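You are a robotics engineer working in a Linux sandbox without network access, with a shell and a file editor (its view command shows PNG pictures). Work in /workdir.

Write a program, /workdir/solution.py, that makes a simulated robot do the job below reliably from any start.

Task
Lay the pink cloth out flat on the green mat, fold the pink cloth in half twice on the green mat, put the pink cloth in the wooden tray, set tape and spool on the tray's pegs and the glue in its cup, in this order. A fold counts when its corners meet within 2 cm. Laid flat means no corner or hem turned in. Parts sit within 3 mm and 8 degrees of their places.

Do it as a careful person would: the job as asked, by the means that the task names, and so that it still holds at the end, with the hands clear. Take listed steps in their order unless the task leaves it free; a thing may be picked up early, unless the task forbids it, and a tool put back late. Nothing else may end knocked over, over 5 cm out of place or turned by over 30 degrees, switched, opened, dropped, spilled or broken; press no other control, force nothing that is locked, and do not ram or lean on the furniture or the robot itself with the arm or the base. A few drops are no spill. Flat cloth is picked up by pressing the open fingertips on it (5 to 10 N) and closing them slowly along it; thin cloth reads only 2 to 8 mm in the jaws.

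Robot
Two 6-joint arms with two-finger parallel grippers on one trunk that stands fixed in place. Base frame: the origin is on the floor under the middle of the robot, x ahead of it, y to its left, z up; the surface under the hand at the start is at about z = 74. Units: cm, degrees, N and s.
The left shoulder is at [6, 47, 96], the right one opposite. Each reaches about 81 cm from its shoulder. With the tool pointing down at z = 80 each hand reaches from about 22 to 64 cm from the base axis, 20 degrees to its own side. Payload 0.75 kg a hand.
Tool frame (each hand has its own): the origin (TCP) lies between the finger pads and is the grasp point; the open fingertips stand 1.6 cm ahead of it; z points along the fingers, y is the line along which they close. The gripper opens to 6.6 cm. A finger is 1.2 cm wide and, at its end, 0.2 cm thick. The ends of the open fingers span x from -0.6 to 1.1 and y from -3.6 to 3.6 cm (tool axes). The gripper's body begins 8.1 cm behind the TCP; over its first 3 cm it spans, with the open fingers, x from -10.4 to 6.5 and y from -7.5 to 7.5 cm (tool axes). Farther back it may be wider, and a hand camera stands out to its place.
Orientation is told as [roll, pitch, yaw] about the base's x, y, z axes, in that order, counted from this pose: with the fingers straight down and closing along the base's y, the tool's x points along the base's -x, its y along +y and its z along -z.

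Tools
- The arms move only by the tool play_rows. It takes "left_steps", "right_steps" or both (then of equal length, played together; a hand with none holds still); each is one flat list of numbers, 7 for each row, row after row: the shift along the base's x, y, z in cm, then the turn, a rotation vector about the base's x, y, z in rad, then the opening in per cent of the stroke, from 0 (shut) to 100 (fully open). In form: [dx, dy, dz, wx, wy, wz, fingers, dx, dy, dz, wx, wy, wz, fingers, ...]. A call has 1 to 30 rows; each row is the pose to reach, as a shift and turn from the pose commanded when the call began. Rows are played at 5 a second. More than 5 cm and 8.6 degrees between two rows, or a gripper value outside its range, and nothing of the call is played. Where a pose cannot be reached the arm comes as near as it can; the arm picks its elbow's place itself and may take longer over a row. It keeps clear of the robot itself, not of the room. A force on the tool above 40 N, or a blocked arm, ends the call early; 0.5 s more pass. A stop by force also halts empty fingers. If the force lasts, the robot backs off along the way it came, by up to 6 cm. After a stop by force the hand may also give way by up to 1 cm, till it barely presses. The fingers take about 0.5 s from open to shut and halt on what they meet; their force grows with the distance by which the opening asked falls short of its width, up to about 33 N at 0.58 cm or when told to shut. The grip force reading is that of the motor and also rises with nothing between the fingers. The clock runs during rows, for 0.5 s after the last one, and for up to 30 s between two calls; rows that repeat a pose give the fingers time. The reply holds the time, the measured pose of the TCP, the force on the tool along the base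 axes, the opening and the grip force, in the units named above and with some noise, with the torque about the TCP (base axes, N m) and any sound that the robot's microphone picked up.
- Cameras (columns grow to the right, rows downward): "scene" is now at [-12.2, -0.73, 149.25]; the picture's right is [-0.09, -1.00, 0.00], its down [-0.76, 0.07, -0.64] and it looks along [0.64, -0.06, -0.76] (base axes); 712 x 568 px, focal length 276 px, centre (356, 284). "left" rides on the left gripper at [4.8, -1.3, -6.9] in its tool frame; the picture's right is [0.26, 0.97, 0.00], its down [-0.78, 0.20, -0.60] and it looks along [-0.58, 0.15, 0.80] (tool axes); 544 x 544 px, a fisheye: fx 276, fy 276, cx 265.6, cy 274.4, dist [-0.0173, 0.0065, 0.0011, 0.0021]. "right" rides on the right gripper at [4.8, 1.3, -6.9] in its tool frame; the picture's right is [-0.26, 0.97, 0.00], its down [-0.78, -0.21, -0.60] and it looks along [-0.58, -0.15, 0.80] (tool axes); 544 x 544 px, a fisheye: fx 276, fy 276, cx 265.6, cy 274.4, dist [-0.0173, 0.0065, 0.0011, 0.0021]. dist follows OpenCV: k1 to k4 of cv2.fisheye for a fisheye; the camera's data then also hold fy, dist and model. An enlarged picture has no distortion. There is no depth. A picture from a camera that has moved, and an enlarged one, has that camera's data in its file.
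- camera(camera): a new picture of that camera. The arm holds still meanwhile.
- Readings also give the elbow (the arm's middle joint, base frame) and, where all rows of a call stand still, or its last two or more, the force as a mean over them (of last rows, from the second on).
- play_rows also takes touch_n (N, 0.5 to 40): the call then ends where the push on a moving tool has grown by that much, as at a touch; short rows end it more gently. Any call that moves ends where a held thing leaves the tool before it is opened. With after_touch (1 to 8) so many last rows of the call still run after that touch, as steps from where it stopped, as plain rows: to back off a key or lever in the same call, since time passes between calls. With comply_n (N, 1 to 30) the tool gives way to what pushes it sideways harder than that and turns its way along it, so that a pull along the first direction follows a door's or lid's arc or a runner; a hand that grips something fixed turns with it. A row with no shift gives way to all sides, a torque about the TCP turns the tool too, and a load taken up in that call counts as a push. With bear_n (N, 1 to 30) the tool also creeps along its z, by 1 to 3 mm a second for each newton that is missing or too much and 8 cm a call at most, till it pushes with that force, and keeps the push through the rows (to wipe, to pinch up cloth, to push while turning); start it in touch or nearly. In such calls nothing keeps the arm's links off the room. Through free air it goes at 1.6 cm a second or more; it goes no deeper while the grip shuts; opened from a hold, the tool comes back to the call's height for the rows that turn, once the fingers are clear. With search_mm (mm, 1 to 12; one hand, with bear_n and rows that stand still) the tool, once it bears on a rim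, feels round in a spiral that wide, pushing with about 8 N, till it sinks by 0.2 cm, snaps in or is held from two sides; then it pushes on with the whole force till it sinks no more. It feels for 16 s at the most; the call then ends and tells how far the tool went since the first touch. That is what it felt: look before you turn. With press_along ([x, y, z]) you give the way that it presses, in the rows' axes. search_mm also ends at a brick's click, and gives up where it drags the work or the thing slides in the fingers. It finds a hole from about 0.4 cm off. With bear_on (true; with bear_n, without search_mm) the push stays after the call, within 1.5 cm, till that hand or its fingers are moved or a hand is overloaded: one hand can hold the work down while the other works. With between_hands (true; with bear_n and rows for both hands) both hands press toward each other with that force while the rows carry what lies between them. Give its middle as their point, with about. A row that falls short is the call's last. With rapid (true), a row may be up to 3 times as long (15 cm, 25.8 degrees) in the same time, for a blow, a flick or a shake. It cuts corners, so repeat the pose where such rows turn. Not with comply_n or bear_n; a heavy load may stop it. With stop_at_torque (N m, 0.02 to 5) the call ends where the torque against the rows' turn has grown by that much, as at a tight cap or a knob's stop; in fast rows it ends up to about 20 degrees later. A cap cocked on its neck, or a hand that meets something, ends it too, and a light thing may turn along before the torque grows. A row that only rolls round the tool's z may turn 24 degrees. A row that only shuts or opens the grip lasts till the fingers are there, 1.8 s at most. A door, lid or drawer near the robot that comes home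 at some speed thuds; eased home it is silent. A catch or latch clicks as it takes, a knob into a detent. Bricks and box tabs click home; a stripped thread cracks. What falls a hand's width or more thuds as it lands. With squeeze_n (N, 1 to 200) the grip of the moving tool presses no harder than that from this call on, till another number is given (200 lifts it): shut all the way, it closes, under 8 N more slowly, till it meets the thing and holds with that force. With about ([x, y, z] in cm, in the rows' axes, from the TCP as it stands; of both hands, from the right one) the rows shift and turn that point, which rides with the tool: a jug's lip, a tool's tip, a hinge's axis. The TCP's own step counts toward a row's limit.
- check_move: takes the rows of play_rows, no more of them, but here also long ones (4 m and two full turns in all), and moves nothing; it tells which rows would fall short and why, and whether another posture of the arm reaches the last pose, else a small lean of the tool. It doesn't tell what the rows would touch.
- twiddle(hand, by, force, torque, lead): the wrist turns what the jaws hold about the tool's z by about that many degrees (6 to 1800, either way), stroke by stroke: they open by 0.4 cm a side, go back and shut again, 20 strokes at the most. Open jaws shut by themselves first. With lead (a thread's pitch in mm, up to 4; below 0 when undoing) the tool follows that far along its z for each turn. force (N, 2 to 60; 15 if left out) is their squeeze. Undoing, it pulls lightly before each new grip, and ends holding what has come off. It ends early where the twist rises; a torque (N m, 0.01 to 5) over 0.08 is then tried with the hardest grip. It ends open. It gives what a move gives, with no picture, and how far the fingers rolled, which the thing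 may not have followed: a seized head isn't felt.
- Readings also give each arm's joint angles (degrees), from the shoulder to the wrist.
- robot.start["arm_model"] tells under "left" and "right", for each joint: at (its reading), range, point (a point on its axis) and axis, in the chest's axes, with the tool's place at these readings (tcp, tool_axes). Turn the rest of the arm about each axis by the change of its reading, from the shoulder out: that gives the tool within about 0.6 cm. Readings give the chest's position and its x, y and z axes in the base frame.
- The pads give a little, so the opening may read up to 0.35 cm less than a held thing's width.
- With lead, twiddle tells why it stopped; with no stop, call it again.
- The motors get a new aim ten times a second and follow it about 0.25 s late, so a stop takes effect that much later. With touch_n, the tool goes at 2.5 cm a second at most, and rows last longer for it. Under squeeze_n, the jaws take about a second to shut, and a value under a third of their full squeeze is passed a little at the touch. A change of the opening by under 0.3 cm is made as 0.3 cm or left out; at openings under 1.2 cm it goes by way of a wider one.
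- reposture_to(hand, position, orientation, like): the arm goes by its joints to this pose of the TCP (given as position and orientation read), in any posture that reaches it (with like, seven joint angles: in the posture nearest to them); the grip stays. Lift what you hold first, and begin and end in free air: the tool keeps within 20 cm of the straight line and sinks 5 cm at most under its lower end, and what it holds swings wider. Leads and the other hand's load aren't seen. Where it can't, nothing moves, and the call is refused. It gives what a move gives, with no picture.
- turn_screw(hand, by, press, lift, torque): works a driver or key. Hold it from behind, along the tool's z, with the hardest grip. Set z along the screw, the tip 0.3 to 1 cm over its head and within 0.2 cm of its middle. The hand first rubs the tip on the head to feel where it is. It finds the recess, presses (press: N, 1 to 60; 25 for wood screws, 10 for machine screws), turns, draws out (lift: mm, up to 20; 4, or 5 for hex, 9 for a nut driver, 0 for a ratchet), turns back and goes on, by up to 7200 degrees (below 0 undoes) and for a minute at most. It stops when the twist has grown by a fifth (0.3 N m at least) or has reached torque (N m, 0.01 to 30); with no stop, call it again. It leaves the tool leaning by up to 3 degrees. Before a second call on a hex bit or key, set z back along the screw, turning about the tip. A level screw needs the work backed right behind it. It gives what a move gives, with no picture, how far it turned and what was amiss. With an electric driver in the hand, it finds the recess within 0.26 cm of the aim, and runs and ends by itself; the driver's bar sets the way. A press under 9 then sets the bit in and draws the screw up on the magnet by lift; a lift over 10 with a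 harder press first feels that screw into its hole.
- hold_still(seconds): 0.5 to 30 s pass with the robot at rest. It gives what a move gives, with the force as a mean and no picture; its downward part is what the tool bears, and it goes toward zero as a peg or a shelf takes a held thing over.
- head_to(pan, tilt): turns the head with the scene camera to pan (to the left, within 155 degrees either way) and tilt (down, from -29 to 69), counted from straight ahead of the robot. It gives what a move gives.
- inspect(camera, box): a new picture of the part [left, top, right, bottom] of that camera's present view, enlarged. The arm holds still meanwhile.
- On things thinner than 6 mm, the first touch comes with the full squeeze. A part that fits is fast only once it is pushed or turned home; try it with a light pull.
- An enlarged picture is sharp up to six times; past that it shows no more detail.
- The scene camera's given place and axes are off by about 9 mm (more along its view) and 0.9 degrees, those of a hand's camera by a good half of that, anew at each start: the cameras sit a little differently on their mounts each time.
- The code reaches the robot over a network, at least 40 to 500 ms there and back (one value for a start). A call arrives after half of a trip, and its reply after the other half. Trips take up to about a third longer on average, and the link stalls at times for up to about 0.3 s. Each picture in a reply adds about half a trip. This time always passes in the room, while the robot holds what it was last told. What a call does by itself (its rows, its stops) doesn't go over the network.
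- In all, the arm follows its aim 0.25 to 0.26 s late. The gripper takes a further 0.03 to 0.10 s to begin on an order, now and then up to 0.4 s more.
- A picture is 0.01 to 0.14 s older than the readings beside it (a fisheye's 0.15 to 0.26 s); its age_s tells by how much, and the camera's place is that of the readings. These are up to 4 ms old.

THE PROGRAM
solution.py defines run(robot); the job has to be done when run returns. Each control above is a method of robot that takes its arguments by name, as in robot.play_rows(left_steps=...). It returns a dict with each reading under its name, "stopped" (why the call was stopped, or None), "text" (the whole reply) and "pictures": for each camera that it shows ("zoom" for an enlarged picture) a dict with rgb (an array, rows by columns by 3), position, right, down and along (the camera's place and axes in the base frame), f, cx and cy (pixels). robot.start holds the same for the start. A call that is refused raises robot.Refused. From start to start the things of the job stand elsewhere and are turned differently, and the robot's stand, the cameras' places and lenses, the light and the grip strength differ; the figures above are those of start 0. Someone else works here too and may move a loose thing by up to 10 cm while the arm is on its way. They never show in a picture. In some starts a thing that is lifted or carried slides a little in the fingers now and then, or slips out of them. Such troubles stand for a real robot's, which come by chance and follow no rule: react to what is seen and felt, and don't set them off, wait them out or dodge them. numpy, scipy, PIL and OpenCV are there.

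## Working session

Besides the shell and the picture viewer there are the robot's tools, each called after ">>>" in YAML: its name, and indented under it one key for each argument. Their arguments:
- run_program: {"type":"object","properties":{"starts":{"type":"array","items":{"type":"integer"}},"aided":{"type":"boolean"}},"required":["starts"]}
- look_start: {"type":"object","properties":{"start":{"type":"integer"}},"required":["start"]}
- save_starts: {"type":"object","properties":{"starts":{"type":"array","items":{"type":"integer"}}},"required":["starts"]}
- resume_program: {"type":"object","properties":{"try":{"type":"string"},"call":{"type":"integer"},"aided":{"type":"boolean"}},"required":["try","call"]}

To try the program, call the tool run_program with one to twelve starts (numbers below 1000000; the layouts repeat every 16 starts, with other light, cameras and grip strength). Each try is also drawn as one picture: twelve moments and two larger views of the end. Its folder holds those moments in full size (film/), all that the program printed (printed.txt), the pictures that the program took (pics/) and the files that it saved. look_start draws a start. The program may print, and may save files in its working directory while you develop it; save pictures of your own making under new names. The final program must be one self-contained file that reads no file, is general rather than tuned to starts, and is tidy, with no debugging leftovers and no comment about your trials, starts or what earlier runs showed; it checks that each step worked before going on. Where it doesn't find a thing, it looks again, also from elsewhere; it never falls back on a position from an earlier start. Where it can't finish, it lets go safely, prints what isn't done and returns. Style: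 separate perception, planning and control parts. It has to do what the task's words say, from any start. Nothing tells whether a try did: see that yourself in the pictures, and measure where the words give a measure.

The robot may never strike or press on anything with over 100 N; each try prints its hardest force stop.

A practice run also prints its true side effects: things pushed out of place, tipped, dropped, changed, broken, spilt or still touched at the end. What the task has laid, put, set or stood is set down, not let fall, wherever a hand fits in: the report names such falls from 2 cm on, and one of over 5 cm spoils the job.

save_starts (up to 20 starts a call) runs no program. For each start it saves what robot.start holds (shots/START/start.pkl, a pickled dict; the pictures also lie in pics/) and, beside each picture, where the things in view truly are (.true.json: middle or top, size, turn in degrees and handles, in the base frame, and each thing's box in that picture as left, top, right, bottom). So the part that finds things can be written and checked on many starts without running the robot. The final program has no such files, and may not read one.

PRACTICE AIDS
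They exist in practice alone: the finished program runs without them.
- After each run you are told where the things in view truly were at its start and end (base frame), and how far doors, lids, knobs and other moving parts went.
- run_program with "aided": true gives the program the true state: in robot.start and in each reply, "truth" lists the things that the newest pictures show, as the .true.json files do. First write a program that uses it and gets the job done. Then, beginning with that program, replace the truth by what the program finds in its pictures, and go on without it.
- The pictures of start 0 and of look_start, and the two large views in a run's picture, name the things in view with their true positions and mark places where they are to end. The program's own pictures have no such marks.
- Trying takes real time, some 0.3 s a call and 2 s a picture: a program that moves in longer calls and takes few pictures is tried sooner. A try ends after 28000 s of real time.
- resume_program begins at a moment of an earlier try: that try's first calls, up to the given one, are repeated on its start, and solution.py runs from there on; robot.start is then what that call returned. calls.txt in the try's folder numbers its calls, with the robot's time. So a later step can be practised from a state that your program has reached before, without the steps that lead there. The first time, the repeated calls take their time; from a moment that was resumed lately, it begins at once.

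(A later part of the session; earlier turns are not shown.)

View /tmp/m.png

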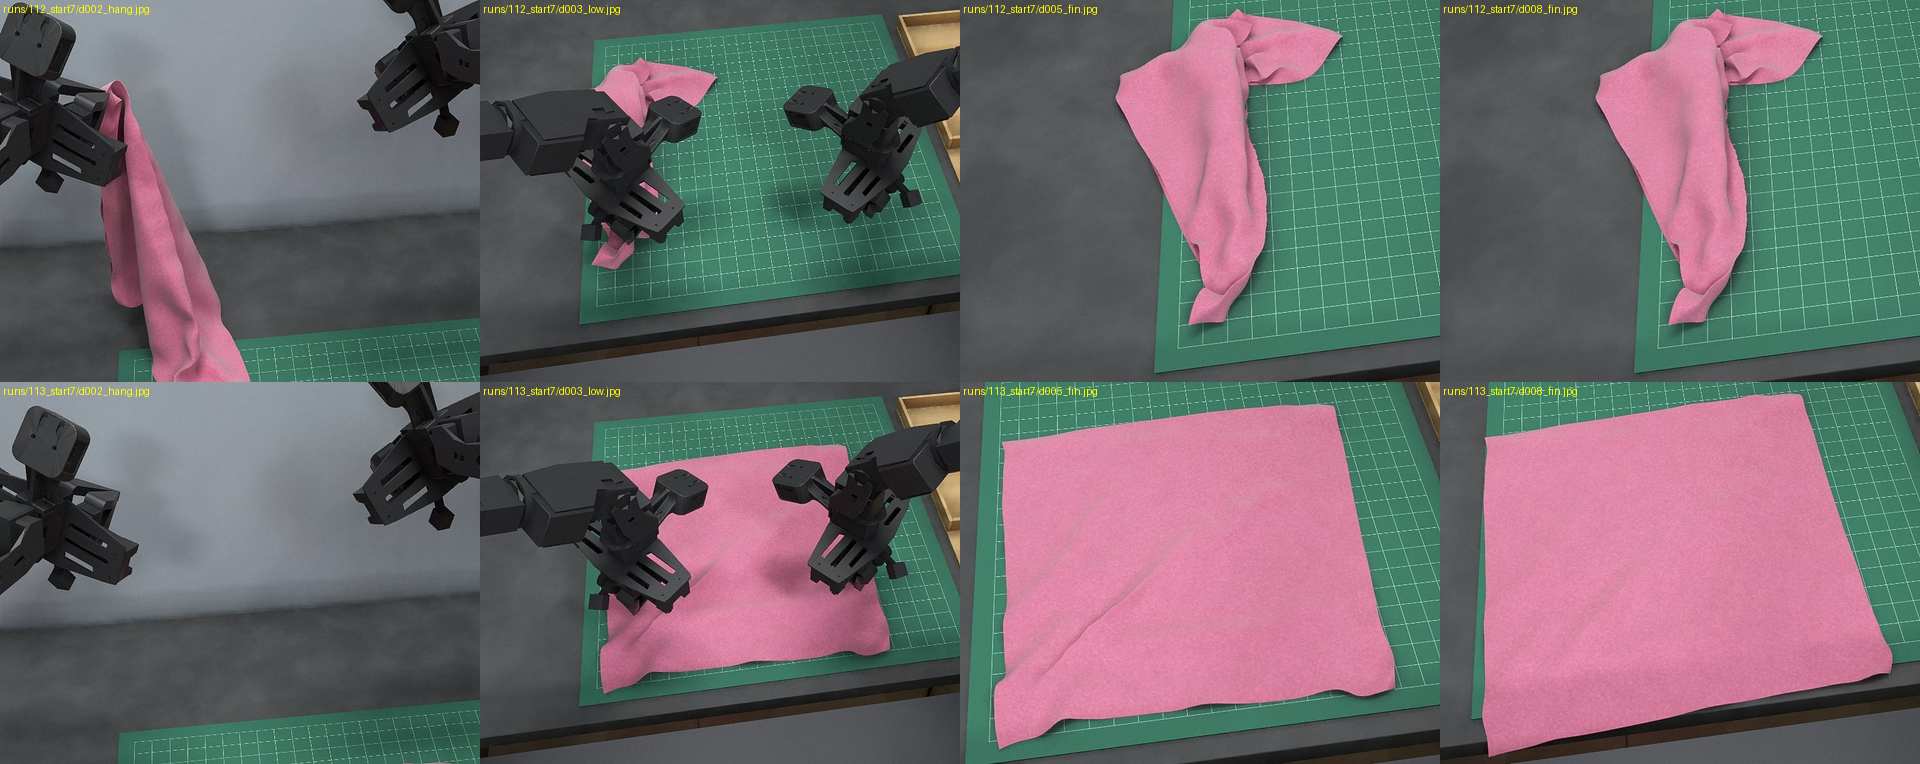

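```bash
cd /workdir && wc -l src/*.py dev/r12.py dev/r8.py && cat src/10_base.py src/20_cloth_vision.py
```

```text
   293 src/10_base.py
   158 src/20_cloth_vision.py
   174 src/30_part_vision.py
   166 src/40_arm.py
   117 src/50_plan.py
    59 src/55_part_plan.py
   300 src/60_control.py
   262 src/70_spread.py
   158 src/75_fold.py
   129 src/90_parts.py
    34 src/95_job.py
   416 dev/r12.py
   288 dev/r8.py
  2554 total
"""Spread, fold and stow a cloth, then set tape, spool and glue on the tray's fittings.

Parts: geometry, perception, arm model, planning, control, and the steps of the job.
Units are cm, degrees and N in the base frame; joint angles are in radians.
"""
import copy
import itertools
import math
from typing import NamedTuple

import cv2
import numpy as np
from scipy.optimize import least_squares
from scipy.spatial.transform import Rotation

SIDES = ("left", "right")
OTHER = {"left": "right", "right": "left"}
SIGN = {"left": 1.0, "right": -1.0}
UP = np.array([0.0, 0.0, 1.0])

TABLE_Z = 74.0
MAT_Z = 74.2
MAT_HALF = 23.0                  # the mat's lines are 2 cm apart and end 2 cm inside its edge
CLOTH = 35.0                     # the side of the square cloth
STROKE = 6.6
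TIP_AHEAD = 1.6                  # from the TCP to the fingertips
TIP_CORNER_X = 0.93              # tool x of the fingertip corner that the hand camera sees
TIPS = np.array([0.35, 0.0, TIP_AHEAD])
TOOL_DOWN = np.diag([-1.0, 1.0, -1.0])


class Trouble(Exception):
    """A step did not go as planned and has to be looked at again."""


# ======================================================================== geometry

def norm(v):
    return float(np.linalg.norm(v))


def unit(v):
    return np.asarray(v, float) / max(norm(v), 1e-9)


def wrap(angle, period=360.0):
    return (angle + period / 2) % period - period / 2


def bearing(v):
    return math.degrees(math.atan2(v[1], v[0]))


def toward(angle):
    return np.array([math.cos(math.radians(angle)), math.sin(math.radians(angle))])


def cross2(a, b):
    return a[..., 0] * b[..., 1] - a[..., 1] * b[..., 0]


def at(xy, z):
    return np.array([xy[0], xy[1], z], float)


def turn(axes, angles):
    return Rotation.from_euler(axes, angles, degrees=True).as_matrix()


def turn_by(vector):
    return Rotation.from_rotvec(vector).as_matrix()


def turn_vector(matrix):
    return Rotation.from_matrix(matrix).as_rotvec()


class Frame(NamedTuple):
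    """A place and heading on the table."""
    origin: np.ndarray
    yaw: float

    def to_base(self, local):
        return np.asarray(local, float) @ turn("z", self.yaw)[:2, :2].T + self.origin

    def to_local(self, xy):
        return (np.asarray(xy, float)[..., :2] - self.origin) @ turn("z", self.yaw)[:2, :2]


class View:
    """A picture with its camera's lens and pose."""

    def __init__(self, picture):
        self.rgb = np.ascontiguousarray(picture["rgb"])
        self.p = np.array(picture["position"], float)
        axes = np.array([picture["right"], picture["down"], picture["along"]], float).T
        self.R = Rotation.from_matrix(axes).as_matrix()
        self.f = float(picture["f"])
        self.centre = np.array([picture["cx"], picture["cy"]], float) - 0.5
        fisheye = picture.get("model") == "fisheye"
        self.lens = [*np.asarray(picture["dist"], float)[::-1], 1.0] if fisheye else None

    def posed(self, p, R):
        view = copy.copy(self)
        view.p, view.R = p, R
        return view

    def rays(self, pixels):
        m = (np.asarray(pixels, float) - self.centre) / self.f
        radius = np.maximum(np.linalg.norm(m, axis=-1, keepdims=True), 1e-9)
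        angle = np.arctan(radius)
        if self.lens is not None:
            for _ in range(8):
                angle = radius / np.polyval(self.lens, angle * angle)
        return np.concatenate([m / radius * np.sin(angle), np.cos(angle)], -1) @ self.R.T

    def on_level(self, pixels, z):
        rays = self.rays(pixels)
        return (self.p + rays * ((z - self.p[2]) / np.minimum(rays[..., 2:], -1e-3)))[..., :2]

    def pixels(self, points):
        q = (np.asarray(points, float) - self.p) @ self.R
        if self.lens is None:
            return q[..., :2] / np.maximum(q[..., 2:], 1e-3) * self.f + self.centre
        radius = np.maximum(np.linalg.norm(q[..., :2], axis=-1, keepdims=True), 1e-9)
        angle = np.arctan2(radius, q[..., 2:])
        return q[..., :2] / radius * angle * np.polyval(self.lens, angle * angle) * self.f + self.centre

    def shows(self, points):
        """Which points lie within the picture, and within a fisheye's circle."""
        pixels = self.pixels(points)
        inside = np.all((pixels > 4) & (pixels < np.array(self.rgb.shape[1::-1]) - 5), -1)
        return inside & (self.lens is None or np.linalg.norm(pixels - self.centre, axis=-1) < 1.05 * self.f)

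    def sample(self, image, points):
        uv = self.pixels(points).astype(np.float32)
        return cv2.remap(image, uv[..., 0], uv[..., 1], cv2.INTER_LINEAR)


class TopView:
    """A square of one level, redrawn from above: far is up and left is left."""

    def __init__(self, view, centre, half, z, cell=0.1):
        self.corner, self.cell = np.asarray(centre[:2], float) + half, cell
        steps = np.arange(int(2 * half / cell)) * cell
        x, y = np.meshgrid(self.corner[0] - steps, self.corner[1] - steps, indexing="ij")
        self.points = np.stack([x, y, np.full_like(x, z)], -1)
        self.rgb = view.sample(view.rgb, self.points)

    def to_base(self, pixels):
        return self.corner - np.asarray(pixels, float)[..., ::-1] * self.cell

    def to_pixels(self, xy):
        return ((self.corner - np.asarray(xy, float)[..., :2]) / self.cell)[..., ::-1]


# ======================================================================== perception: mat and fingers

def colour_mask(rgb, hues, saturation, value, blur=1.0):
    """Pixels with a hue (0 to 180, may wrap round) in this range and enough colour and light."""
    h, s, v = cv2.split(cv2.cvtColor(cv2.GaussianBlur(rgb, (0, 0), blur), cv2.COLOR_RGB2HSV))
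    within = (h.astype(int) - hues[0]) % 180 <= (hues[1] - hues[0]) % 180
    return (within & (s >= saturation) & (v >= value)).astype(np.uint8)


def disc(size):
    return cv2.getStructuringElement(cv2.MORPH_ELLIPSE, (size, size))


def largest_contour(mask):
    contours, _ = cv2.findContours(mask, cv2.RETR_EXTERNAL, cv2.CHAIN_APPROX_NONE)
    return max(contours, key=cv2.contourArea) if contours else None


def mat_mask(rgb):
    return cv2.morphologyEx(colour_mask(rgb, (66, 95), 45, 35, 1.5), cv2.MORPH_CLOSE, disc(5))


def line_points(rgb):
    """Points on the mat's bright lines, with the lines' directions, in pixels."""
    light = np.log(cv2.GaussianBlur(rgb[..., :2].astype(np.float32).sum(2), (0, 0), 1.3) + 8)
    gx, gy = (cv2.Sobel(light, cv2.CV_32F, *order) / 8 for order in ((1, 0), (0, 1)))
    xx, xy, yy = (cv2.Sobel(light, cv2.CV_32F, *order) / 4 for order in ((2, 0), (1, 1), (0, 2)))
    spread = np.hypot((xx - yy) / 2, xy)
    across, along = (xx + yy) / 2 - spread, (xx + yy) / 2 + spread
    angle = 0.5 * np.arctan2(-2 * xy, yy - xx)
    offset = -(gx * np.cos(angle) + gy * np.sin(angle)) / np.minimum(across, -1e-6)
    crest = (across < -0.008) & (np.abs(along) < -0.25 * across) & (np.abs(offset) < 0.55)
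    v, u = np.nonzero(crest & (cv2.erode(mat_mask(rgb), disc(11)) > 0))
    keep = slice(None, None, max(1, len(u) // 2000))
    v, u = v[keep], u[keep]
    normal = np.c_[np.cos(angle[v, u]), np.sin(angle[v, u])]
    return np.c_[u, v] + normal * offset[v, u][:, None], normal[:, ::-1] * [1, -1]


def fit_grid(view, yaw, rough):
    """Camera pose from the mat's lines.

    Returns the camera's axes in the mat's frame, its place over the mat's middle modulo the
    2 cm pitch, and its height; None if too few lines fit. With rough, the given axes may be
    several degrees off.
    """
    pixels, tangents = line_points(view.rgb)
    to_mat = turn("z", -yaw)
    rays = view.rays(pixels) @ to_mat.T
    planes = np.cross(rays, view.rays(pixels + tangents) @ to_mat.T)
    steep = rays[:, 2] < -0.4
    rays, planes = rays[steep], planes[steep] / np.linalg.norm(planes[steep], axis=1, keepdims=True)
    if len(rays) < 150:
        return None

    def slant(w):
        turned = planes @ turn_by(w).T
        return turned[:, :2][np.arange(len(turned)), np.abs(turned[:, :2]).argmin(1)]

    w = np.zeros(3)
    for scale in (0.1, 0.03) if rough else ():
        w = least_squares(lambda w: np.r_[slant(w), 0.3 * w], w, loss="cauchy", f_scale=scale).x
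    straight = np.abs(slant(w)) < 0.12
    axis = np.abs((planes @ turn_by(w).T)[straight, :2]).argmax(1)
    rays = rays[straight]
    if min(axis.sum(), (1 - axis).sum()) < 50:
        return None
    weight = rays[:, 2] ** 2

    def slopes(w):
        turned = rays @ turn_by(w).T
        return turned[np.arange(len(rays)), axis] / -turned[:, 2]

    def misses(x):
        return wrap(x[5] * slopes(x[:3]) + x[3:5][axis] + 1.0, 2.0) * weight

    height = view.p[2] - MAT_Z
    heights = height + np.arange(-1.0, 1.0, 0.015) * (2.5 + 0.03 * height)
    waves = np.exp(1j * np.pi * heights[:, None] * slopes(w)) * weight
    sums = np.stack([waves[:, axis == k].sum(1) for k in (0, 1)], 1)
    best = np.abs(sums).sum(1).argmax()
    x = np.r_[w, 1.0 - np.angle(sums[best]) / np.pi, heights[best]]
    for scale in (0.2, 0.05):
        x = least_squares(misses, x, loss="cauchy", f_scale=scale).x
    if np.mean(np.abs(misses(x)) / weight < 0.15) < 0.8:
        return None
    return turn_by(x[:3]) @ to_mat @ view.R, x[3:5], x[5]


def find_mat(view):
    """The mat's frame, from its far and side edges: the robot may hide the near one."""
    top = TopView(view, (50.0, 0.0), 60.0, MAT_Z, 0.15)
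    contour = largest_contour(cv2.morphologyEx(mat_mask(top.rgb), cv2.MORPH_OPEN, disc(15)))
    if contour is None or cv2.contourArea(contour) * top.cell ** 2 < 1.5 * MAT_HALF ** 2:
        return None
    edge = top.to_base(contour[:, 0]).astype(np.float32)
    box = cv2.boxPoints(cv2.minAreaRect(edge))
    axes = Frame(np.zeros(2), wrap(bearing(box[1] - box[0]), 90.0))
    local = axes.to_local(edge)
    middle = [local[:, 0].max() - MAT_HALF, (local[:, 1].max() + local[:, 1].min()) / 2]
    return Frame(axes.to_base(middle), axes.yaw)


def locate_on_mat(view, mat):
    """The view with the camera pose that the mat's lines and edges give, or None."""
    fit = fit_grid(view, mat.yaw, rough=True)
    if fit is None:
        return None
    R, phase, height = fit
    guess = mat.to_local(view.p)
    guess = guess + wrap(phase - guess, 2.0)
    pixels = np.mgrid[4:view.rgb.shape[1]:4, 4:view.rgb.shape[0]:4].reshape(2, -1).T
    green = mat_mask(view.rgb)[pixels[:, 1], pixels[:, 0]] > 0
    lit = green | (view.rgb[pixels[:, 1], pixels[:, 0]].max(1) > 45)
    ground = view.posed(at(guess, height), R).on_level(pixels[lit], 0.0)
    shifts = np.array(list(itertools.product((-4.0, -2.0, 0.0, 2.0, 4.0), repeat=2)))
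    wrong = [np.sum((np.abs(ground + s).max(1) < MAT_HALF) != green[lit]) + 3 * s @ s for s in shifts]
    place = mat.to_base(guess + shifts[np.argmin(wrong)])
    return view.posed(at(place, MAT_Z + height), turn("z", mat.yaw) @ R)


def find_fingertips(view):
    """Pixels of the two open fingertips' corners; the view is posed in the tool frame."""
    light = np.log(cv2.GaussianBlur(view.rgb[..., 1], (0, 0), 0.8).astype(np.float32) + 12)
    light = np.clip((light - 2.4) * 80, 0, 255).astype(np.uint8)
    tips = []
    for sign in (-1, 1):
        corner = np.array([TIP_CORNER_X, sign * STROKE / 2, TIP_AHEAD])
        start = view.pixels(corner).round().astype(int) - 55
        window = light[start[1]:start[1] + 110, start[0]:start[0] + 110]
        _, dark = cv2.threshold(window, 0, 1, cv2.THRESH_BINARY_INV + cv2.THRESH_OTSU)
        edge = largest_contour(dark)[:, 0] + start
        outward = unit(view.pixels(corner + [0.1, -0.05 * sign, 0.05]) - view.pixels(corner))
        reach = edge @ outward
        tips.append(edge[reach > reach.max() - 1.0].mean(0) + 1.5 * outward)
    return np.array(tips)


# ======================================================================== perception: cloth

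CLOTH_Z = MAT_Z + 0.3


class Corner(NamedTuple):
    xy: np.ndarray
    inward: np.ndarray
    angle: float


def cloth_mask(rgb):
    return cv2.morphologyEx(colour_mask(rgb, (156, 3), 45, 70), cv2.MORPH_OPEN, disc(3))


class Outline:
    """The cloth's silhouette on the table, as evenly spaced points, counter-clockwise."""
    PITCH = 0.2

    def __init__(self, points):
        if cv2.contourArea(points.astype(np.float32), oriented=True) < 0:
            points = points[::-1]
        loop = np.vstack([points, points[:1]])
        run = np.r_[0.0, np.cumsum(np.linalg.norm(np.diff(loop, axis=0), axis=1))]
        steps = np.arange(0.0, run[-1], self.PITCH)
        self.points = np.c_[np.interp(steps, run, loop[:, 0]), np.interp(steps, run, loop[:, 1])]
        self.area = cv2.contourArea(self.points.astype(np.float32))
        self.middle = cv2.minAreaRect(self.points.astype(np.float32))[0] * np.ones(2)

    def depth(self, xy):
        """How far inside the outline a point lies; below zero outside."""
        return cv2.pointPolygonTest(self.points.astype(np.float32), (float(xy[0]), float(xy[1])), True)

    def legs(self, length):
        k = int(length / self.PITCH)
        return np.roll(self.points, -k, 0) - self.points, np.roll(self.points, k, 0) - self.points

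    def angles(self, length):
        ahead, behind = self.legs(length)
        return np.degrees(np.arctan2(cross2(ahead, behind), (ahead * behind).sum(1))) % 360.0

    def corner_at(self, index):
        ahead = self.legs(3.5)[0][index]
        angle = self.angles(3.5)[index]
        return Corner(self.points[index], toward(bearing(ahead) + angle / 2), angle)

    def corners(self, widest=135.0):
        angles = (self.angles(1.2) + self.angles(2.6)) / 2
        least = np.min([np.roll(angles, k) for k in range(-10, 11)], 0)
        return [self.corner_at(i) for i in np.nonzero((angles == least) & (angles < widest))[0]]

    def farthest(self, score):
        """The corner at the point with the highest score."""
        return self.corner_at(int(np.argmax(score(self.points))))

    def corner_like(self, seen):
        """The corner that answers to one seen in another picture, or None."""
        options = self.corners(160.0)
        if seen.angle > 125.0:
            options.append(self.farthest(lambda p: -np.linalg.norm(p - seen.xy, axis=1)))
        options = [c for c in options if norm(c.xy - seen.xy) < 4.0 and c.inward @ seen.inward > 0.6]
        return min(options, key=lambda c: norm(c.xy - seen.xy) + c.angle / 20.0, default=None)


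def trace(top, mask):
    contour = largest_contour(mask)
    if contour is None or cv2.contourArea(contour) * top.cell ** 2 < 40.0:
        return None
    return Outline(top.to_base(cv2.approxPolyDP(contour, 1.0, True)[:, 0]))


def find_cloth(view, centre, half, z=CLOTH_Z):
    top = TopView(view, centre, half, z)
    return trace(top, cloth_mask(top.rgb))


def refine_cloth(outline, view, sees):
    """The outline, redrawn from a closer view at those points that this view sees."""
    top = TopView(view, outline.middle, 36.0, CLOTH_Z)
    known = cv2.fillPoly(np.zeros(top.rgb.shape[:2], np.uint8), [top.to_pixels(outline.points).round().astype(int)], 1)
    return trace(top, cv2.morphologyEx(np.where(sees(top.points), cloth_mask(top.rgb), known), cv2.MORPH_OPEN, disc(3)))


class Hem(NamedTuple):
    """Two corners that look like the ends of one hem; the cloth lies to the left of the way between them."""
    first: Corner
    second: Corner
    doubt: float


def find_hems(outline):
    hems = []
    for first, second in itertools.permutations(outline.corners(), 2):
        chord = second.xy - first.xy
        outside = cross2(outline.points - first.xy, unit(chord)).max()
        slants = (wrap(bearing(first.inward) - bearing(chord) - 45.0),
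                  wrap(bearing(second.inward) - bearing(chord) - 135.0))
        inside = -outline.depth(first.xy + chord / 2)
        if CLOTH - 11.0 < norm(chord) < CLOTH + 2.5 and max(outside, inside) < 4.5 and max(np.abs(slants)) < 45.0:
            doubt = (abs(norm(chord) - CLOTH) + outside + max(inside, 0.0) + sum(np.abs(slants)) / 15.0
                     + (abs(first.angle - 90.0) + abs(second.angle - 90.0)) / 15.0)
            hems.append(Hem(first, second, doubt))
    return sorted(hems, key=lambda hem: hem.doubt)


def hem_line(hem):
    """A point on a hem near its start, and the hem's direction; the corners themselves may be curled."""
    n = len(hem)
    if n < 40:
        return None
    return np.median(hem[12:min(45, n // 2)], 0), unit(hem[-n // 4:-n // 10].mean(0) - hem[n // 10:n // 4].mean(0))


def crossing(first, second, default):
    if first is None or second is None or abs(cross2(first[1], second[1])) < 0.5:
        return default
    return first[0] + first[1] * cross2(second[0] - first[0], second[1]) / cross2(first[1], second[1])


class Sheet:
    """An outline taken as a rectangle: its corners are far left, near left, near right and far right."""
    DIAGONALS = np.array([[1, 1], [-1, 1], [-1, -1], [1, -1]])

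    def __init__(self, outline, frame):
        self.outline = outline
        local = frame.to_local(outline.points)
        ends = np.array([np.argmax(local @ way) for way in self.DIAGONALS])
        hems = np.split(np.roll(outline.points, -ends[0], 0), (ends[1:] - ends[0]) % len(local))
        self.corners = np.array([crossing(hem_line(hems[k - 1][::-1]), hem_line(hems[k]), outline.points[ends[k]])
                                 for k in range(4)])
        chords = np.roll(self.corners, -1, 0) - self.corners
        self.middles = self.corners + chords / 2                  # left, near, right, far
        self.inwards = np.array([toward(bearing(chord) + 90.0) for chord in chords])
        self.sides = np.linalg.norm(chords, axis=1)
        self.diagonals = np.linalg.norm(self.corners[:2] - self.corners[2:], axis=1)
        self.chamfers = np.array([-outline.depth(corner) for corner in self.corners])
        self.dents = np.array([((hem[15:-15] - middle) @ inward).max(initial=0.0)
                               for hem, middle, inward in zip(hems, self.middles, self.inwards)])
        self.extent = np.abs(local).max()
        self.cover = outline.area / CLOTH ** 2

    def edge_middle(self, k):
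        """The point of the outline half way between two corners."""
        offsets = self.outline.points - self.middles[k]
        score = np.abs(cross2(self.inwards[k], offsets)) + 0.1 * np.abs(offsets @ self.inwards[k])
        return self.middles[k] + self.inwards[k] * (offsets[score.argmin()] @ self.inwards[k])

    def flaw_as_open(self):
        """The worst departure from an open, flat cloth; up to 1 is good."""
        return max((1.0 - self.cover) / 0.05, (CLOTH - self.sides.min()) / 1.3, self.dents.max() / 1.3,
                   (CLOTH * math.sqrt(2) - self.diagonals.min()) / 1.8, self.chamfers.max() / 1.4)

    def flaw_as_folded(self, folds):
        """The worst departure from a cloth folded this often; a layer that misses its mate makes a side longer."""
        excess = self.sides - ([CLOTH / 2, CLOTH, CLOTH / 2, CLOTH] if folds == 1 else CLOTH / 2)
        return max(excess.max() / 1.0, -excess.min() / 1.8, abs(self.diagonals[0] - self.diagonals[1]) / 2.5,
                   self.dents.max() / 1.5, self.chamfers.max() / 1.8, abs(self.cover * 2 ** folds - 1.0) / 0.09)
```

```bash
cd /workdir && cat src/40_arm.py src/50_plan.py
```

```text
# ======================================================================== arm model

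class Place(NamedTuple):
    """Where a hand is to be: its fingertips, its front's heading, and the fingers' tilt to the front and left."""
    p: np.ndarray
    heading: float
    tilt: float = 0.0
    roll: float = 0.0

    def moved(self, shift):
        return self._replace(p=self.p + shift)

    def at_height(self, z):
        return self._replace(p=at(self.p, z))


class Arm:
    """Kinematics of one arm, and the errors of its readings as learnt from views of the mat."""

    # Joint zeros (6), give under gravity (3), base shift (3), camera shift (3) and turn (3).
    USUAL = np.r_[np.radians([0, 1.0, -1.2, 0, 0, 0, -0.6, 1.9, 0.0]), np.zeros(9)]
    SPREAD = np.r_[np.radians([1.5, 1, 1, 4, 3, 4, 0.3, 0.4, 0.3]), 1.5, 1.5, 0.3, 0.7, 0.7, 0.9,
                   np.radians([0.4, 0.4, 0.4])]
    FRICTION = np.radians([0.22, 0.68, 0.52, 0.3, 0.42, 0.28])
    WRIST_REACH = 58.3
    MOST_SPIN = 145.0

    def __init__(self, side, start):
        model = start["arm_model"][side]
        points = np.array(model["point"], float)
        self.shoulder = np.array(start["chest position"], float) + points[1]
        self.upper, self.fore = norm(points[3] - points[1]), norm(points[5] - points[3])
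        self.hand = norm(np.array(model["tcp"]) - points[5])
        self.side = side
        p, R = self.read_pose(start)
        camera = View(start["pictures"][side])
        self.mount_p, self.mount_R = R.T @ (camera.p - p), R.T @ camera.R
        self.errors = self.USUAL.copy()
        self.sightings, self.tip_rays = [], []

    def read_pose(self, reply):
        return (np.array(reply[self.side + "_position"], float),
                turn("xyz", reply[self.side + "_orientation"]) @ TOOL_DOWN)

    def forward(self, q):
        q = np.asarray(q, float)
        waist, upper, fore = q[..., 0], q[..., 1], q[..., 1] + q[..., 2]
        R = (Rotation.from_euler("ZY", np.stack([waist, fore], -1))
             * Rotation.from_euler("ZYZ", q[..., 3:])).as_matrix()
        out = self.upper * np.sin(upper) + self.fore * np.sin(fore)
        rise = self.upper * np.cos(upper) + self.fore * np.cos(fore)
        wrist = self.shoulder + np.stack([out * np.cos(waist), out * np.sin(waist), rise], -1)
        return wrist + self.hand * R[..., 2], R

    def inverse(self, p, R):
        wrist = p - self.hand * R[:, 2] - self.shoulder
        a, b = self.upper, self.fore
        d = min(norm(wrist), a + b - 0.3)
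        waist = math.atan2(wrist[1], wrist[0])
        upper = math.atan2(norm(wrist[:2]), wrist[2]) - math.acos((a * a + d * d - b * b) / (2 * a * d))
        elbow = math.pi - math.acos((a * a + b * b - d * d) / (2 * a * b))
        forearm = Rotation.from_euler("ZY", [waist, upper + elbow])
        return np.r_[waist, upper, elbow, (forearm.inv() * Rotation.from_matrix(R)).as_euler("ZYZ")]

    def deviation(self, q, errors):
        """True minus read joint angles."""
        fore = q[..., 1] + q[..., 2]
        hand = 8.0 * np.sin(fore + q[..., 4])
        elbow = self.fore * np.sin(fore) + hand
        shoulder = self.upper * np.sin(q[..., 1]) + elbow
        zero = np.zeros_like(hand)
        give = np.stack([zero, errors[6] * shoulder, errors[7] * elbow, zero, errors[8] * hand, zero], -1)
        return errors[:6] + give / 50.0

    def true_pose(self, q, errors=None):
        errors = self.errors if errors is None else errors
        p, R = self.forward(q + self.deviation(q, errors))
        return p + errors[9:12], R

    def camera_pose(self, q, errors):
        p, R = self.true_pose(q, errors)
        return p + R @ (self.mount_p + errors[12:15]), R @ turn_by(errors[15:]) @ self.mount_R

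    def joints_for(self, place):
        """The joint readings at which the hand truly is at this place."""
        R = self.rotation(place)
        q = self.inverse(place.p - R @ TIPS - self.errors[9:12], R)
        return q - self.deviation(q, self.errors)

    def joints_at(self, view):
        R = view.R @ self.mount_R.T
        return self.inverse(view.p - R @ self.mount_p, R)

    def corrected(self, view):
        return view.posed(*self.camera_pose(self.joints_at(view), self.errors))

    def learn_fingertips(self, view):
        in_tool = view.posed(self.mount_p, self.mount_R)
        self.tip_rays.append(in_tool.rays(find_fingertips(in_tool)))

    def learn(self, view, located):
        """Take in one picture whose true camera pose is known, and fit the errors anew."""
        self.sightings.append((self.joints_at(view), located.p, located.R))
        q, places, axes = (np.array(column) for column in zip(*self.sightings))
        tips = np.array([[TIP_CORNER_X, sign * STROKE / 2, TIP_AHEAD] for sign in (-1, 1)])
        rays = np.median(self.tip_rays, 0) if self.tip_rays else np.zeros((2, 3))

        def misfit(x):
            errors = self.USUAL + x * self.SPREAD
            p, R = self.camera_pose(q, errors)
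            tip_miss = np.cross(rays @ turn_by(errors[15:]).T, tips - self.mount_p - errors[12:15])
            return np.r_[(p - places).ravel() / 0.06, turn_vector(R @ axes.transpose(0, 2, 1)).ravel() / 0.002,
                         tip_miss.ravel() / 0.03, x]

        start = (self.errors - self.USUAL) / self.SPREAD
        self.errors = self.USUAL + least_squares(misfit, start, loss="soft_l1", f_scale=3.0).x * self.SPREAD

    def azimuth(self, p):
        return bearing(np.asarray(p[:2]) - self.shoulder[:2])

    def spin(self, p, heading):
        return wrap(heading - self.azimuth(p))

    def track(self, start, end, turning, count):
        """Joint readings along a straight way on which the hand turns by this much against the arm."""
        places = []
        for u in np.linspace(0.0, 1.0, count):
            p = start.p + u * (end.p - start.p)
            heading = self.azimuth(p) + self.spin(start.p, start.heading) + u * turning
            places.append(Place(p, heading, *(start[2:] + u * np.subtract(end[2:], start[2:]))))
        return np.unwrap([self.joints_for(place) for place in places], axis=0)

    def way_round(self, start, end):
        """The turn from one heading to another that keeps the last joint within its range."""
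        short = wrap(self.spin(end.p, end.heading) - self.spin(start.p, start.heading))
        last = self.track(start, end, short, 5)[-1, 5]
        return short if abs(last) <= math.pi else short + math.copysign(360.0, last)

    def allowed(self, place):
        """The place with the nearest heading that the wrist's last joint can take."""
        spin = np.clip(self.spin(place.p, place.heading), -self.MOST_SPIN, self.MOST_SPIN)
        return place._replace(heading=self.azimuth(place.p) + spin)

    def overreach(self, p, fingers):
        """How far the wrist would be beyond its reach with the fingers pointing this way."""
        wrist = p - (self.hand + TIP_AHEAD) * fingers - self.errors[9:12]
        return np.linalg.norm(wrist - self.shoulder, axis=-1) - self.WRIST_REACH

    def rotation(self, place):
        """The tool's axes at a place, leaning outward by as much as the reach demands."""
        R = turn("ZYX", [place.heading, -place.tilt, place.roll]) @ TOOL_DOWN
        if self.overreach(place.p, R[:, 2]) <= 0:
            return R
        axis = at(toward(self.azimuth(place.p) - 90.0), 0.0)
        leans = turn_by(np.radians(np.arange(0.0, 85.0, 0.5))[:, None] * axis) @ R
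        beyond = np.maximum(self.overreach(place.p, leans[:, :, 2]), 0.0)
        return leans[beyond.argmin()]

    def level_tilt(self, p, heading):
        """The least tilt that reaches p with both fingertips equally high, or None."""
        for tilt in sorted(range(-34, 45, 2), key=abs):
            if self.overreach(p, turn("ZY", [heading, -tilt]) @ -UP) <= -0.2:
                return float(tilt)
        return None



# ======================================================================== planning: cloth

class Style(NamedTuple):
    """A way to pinch at a corner: the fingers' opening, and the hand's headings less the corner's bisector."""
    width: float
    swings: tuple
    both_on_cloth: bool


ALONG_HEMS = Style(6.0, (0, 20, -20, 45, -45, 180, 135, -135, 90, -90), True)
ACROSS_EDGE = Style(6.0, (90, -90, 70, -70, 110, -110), False)
AT_TIP = Style(5.0, ACROSS_EDGE.swings, False)


class Pinch(NamedTuple):
    """Fingertips pressed on the cloth round a point; the hand slides along while they shut.

    swing is the hand's heading less the direction in which the cloth leaves it, and inset the
    length of each hem that the grip takes up.
    """
    place: Place
    middle: np.ndarray
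    width: float
    swing: float = 0.0
    inset: float = 0.0
    slide: np.ndarray = np.zeros(2)


def pinch_at(arm, middle, heading, width=6.0):
    """The pinch whose fingertips' lowest edge is at this point, or None if it is out of reach."""
    tilt = arm.level_tilt(at(middle, MAT_Z + 3.0), heading)
    if tilt is None or abs(arm.spin(middle, heading)) > Arm.MOST_SPIN:
        return None
    edge = turn("ZY", [heading, -tilt]) @ TOOL_DOWN @ [0.55 * np.clip(tilt / 6.0, -1.0, 1.0), 0.0, 0.0]
    return Pinch(Place(at(middle, MAT_Z) - edge, heading, tilt), middle, width)


def plan_pinch(arm, corner, style):
    """The best pinch next to a corner, or None.

    The fingers close across the corner's bisector with both tips on the cloth, or along it
    with the outer tip just off the cloth.
    """
    half_angle = math.radians(np.clip(corner.angle, 70.0, 140.0) / 2)
    options = []
    for rank, swing in enumerate(style.swings):
        along, across = np.abs(toward(swing))[::-1] * style.width / 2
        if style.both_on_cloth:
            depth = along + across / math.tan(half_angle) + 0.85 / math.sin(half_angle)
            slide = np.zeros(2)
        else:
            depth, slide = along - 0.8, 0.3 * style.width * corner.inward
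        pinch = pinch_at(arm, corner.xy + depth * corner.inward, bearing(corner.inward) + swing, style.width)
        if pinch:
            cost = 10.0 * (rank // 2) + abs(pinch.place.tilt) + abs(wrap(pinch.place.heading)) / 20.0
            inset = (depth + along + across) / math.sqrt(2)
            options.append((cost, rank, pinch._replace(swing=swing, inset=inset, slide=slide)))
    return min(options)[2] if options else None


def heap_corners(outline):
    """Corners of a heap; sharp ones that stand out come first."""
    return sorted(outline.corners(150.0), key=lambda c: max(c.angle, 55.0) - 3.0 * norm(c.xy - outline.middle))


def shoulders(outline, grip, sign):
    """Where the folds that run from a held corner meet the far hems; first that on the trail's side of this sign."""
    points = outline.points - grip
    length = np.linalg.norm(points, axis=1)
    aside = sign * cross2(unit(points[length.argmax()]), points)
    usable = (length > 24.0) & (length < CLOTH + 1.0)
    return [outline.farthest(lambda _: np.where(usable, way * aside + 0.15 * length, -99.0)) for way in (1, -1)]


def trailing_corners(outline, grip, other):
    """Corners of a cloth laid down from two hands; those next to the first hand's corner come first."""
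    along = unit(other - grip)
    depth = np.abs(cross2(along, outline.points - grip))

    def rank(corner):
        offset = corner.xy - grip
        return (-abs(cross2(along, offset)) + 0.35 * (offset @ along) + max(corner.angle - 100.0, 0.0) / 15.0
                + 2.0 * max(norm(offset) - CLOTH - 1.0, 0.0))

    corners = [c for c in outline.corners(155.0) if norm(c.xy - grip) > 19.0
               and abs(cross2(along, c.xy - grip)) > 0.6 * depth.max()]
    return sorted(corners, key=rank)


def share_hems(outline, arms, avoid=None):
    """For each hem within reach, which hand takes which end.

    Clear hems and near ones come first, and one that faces the bearing to avoid comes later.
    """
    shares = []
    for hem in find_hems(outline) if outline.area > 0.55 * CLOTH ** 2 else ():
        facing = wrap(bearing(hem.second.xy - hem.first.xy) - 90.0)
        ends = dict(zip(SIDES, (hem.second, hem.first) if abs(facing) < 50.0 else (hem.first, hem.second)))
        if all(plan_pinch(arms[side], end, AT_TIP) for side, end in ends.items()):
            avoided = avoid is not None and abs(wrap(facing - avoid)) < 45.0
            shares.append((hem.doubt + 1.5 * (abs(facing) < 135.0) + 2.0 * avoided, ends))
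    return [ends for _, ends in sorted(shares, key=lambda share: share[0])]


def spot_on_mat(mat, handy, half_size):
    """The middle, nearest to a handy point, for a thing that is to lie well within the mat."""
    room = MAT_HALF - 2.5 - np.asarray(half_size)
    return mat.to_base(np.clip(mat.to_local(handy), -room, room))


def scoop_place(arm, point, inward, roll, width):
    """The hand, leaning back, with its lower fingertip just over the table before this point of an edge."""
    place = Place(at(point - 1.3 * inward, MAT_Z + 0.7), bearing(inward) - 90.0, 0.0, roll)
    R = arm.rotation(place)
    return place.moved(R[:, 1] * np.sign(R[2, 1]) * width / 2 + 0.6 * abs(R[2, 0]) * UP)
```

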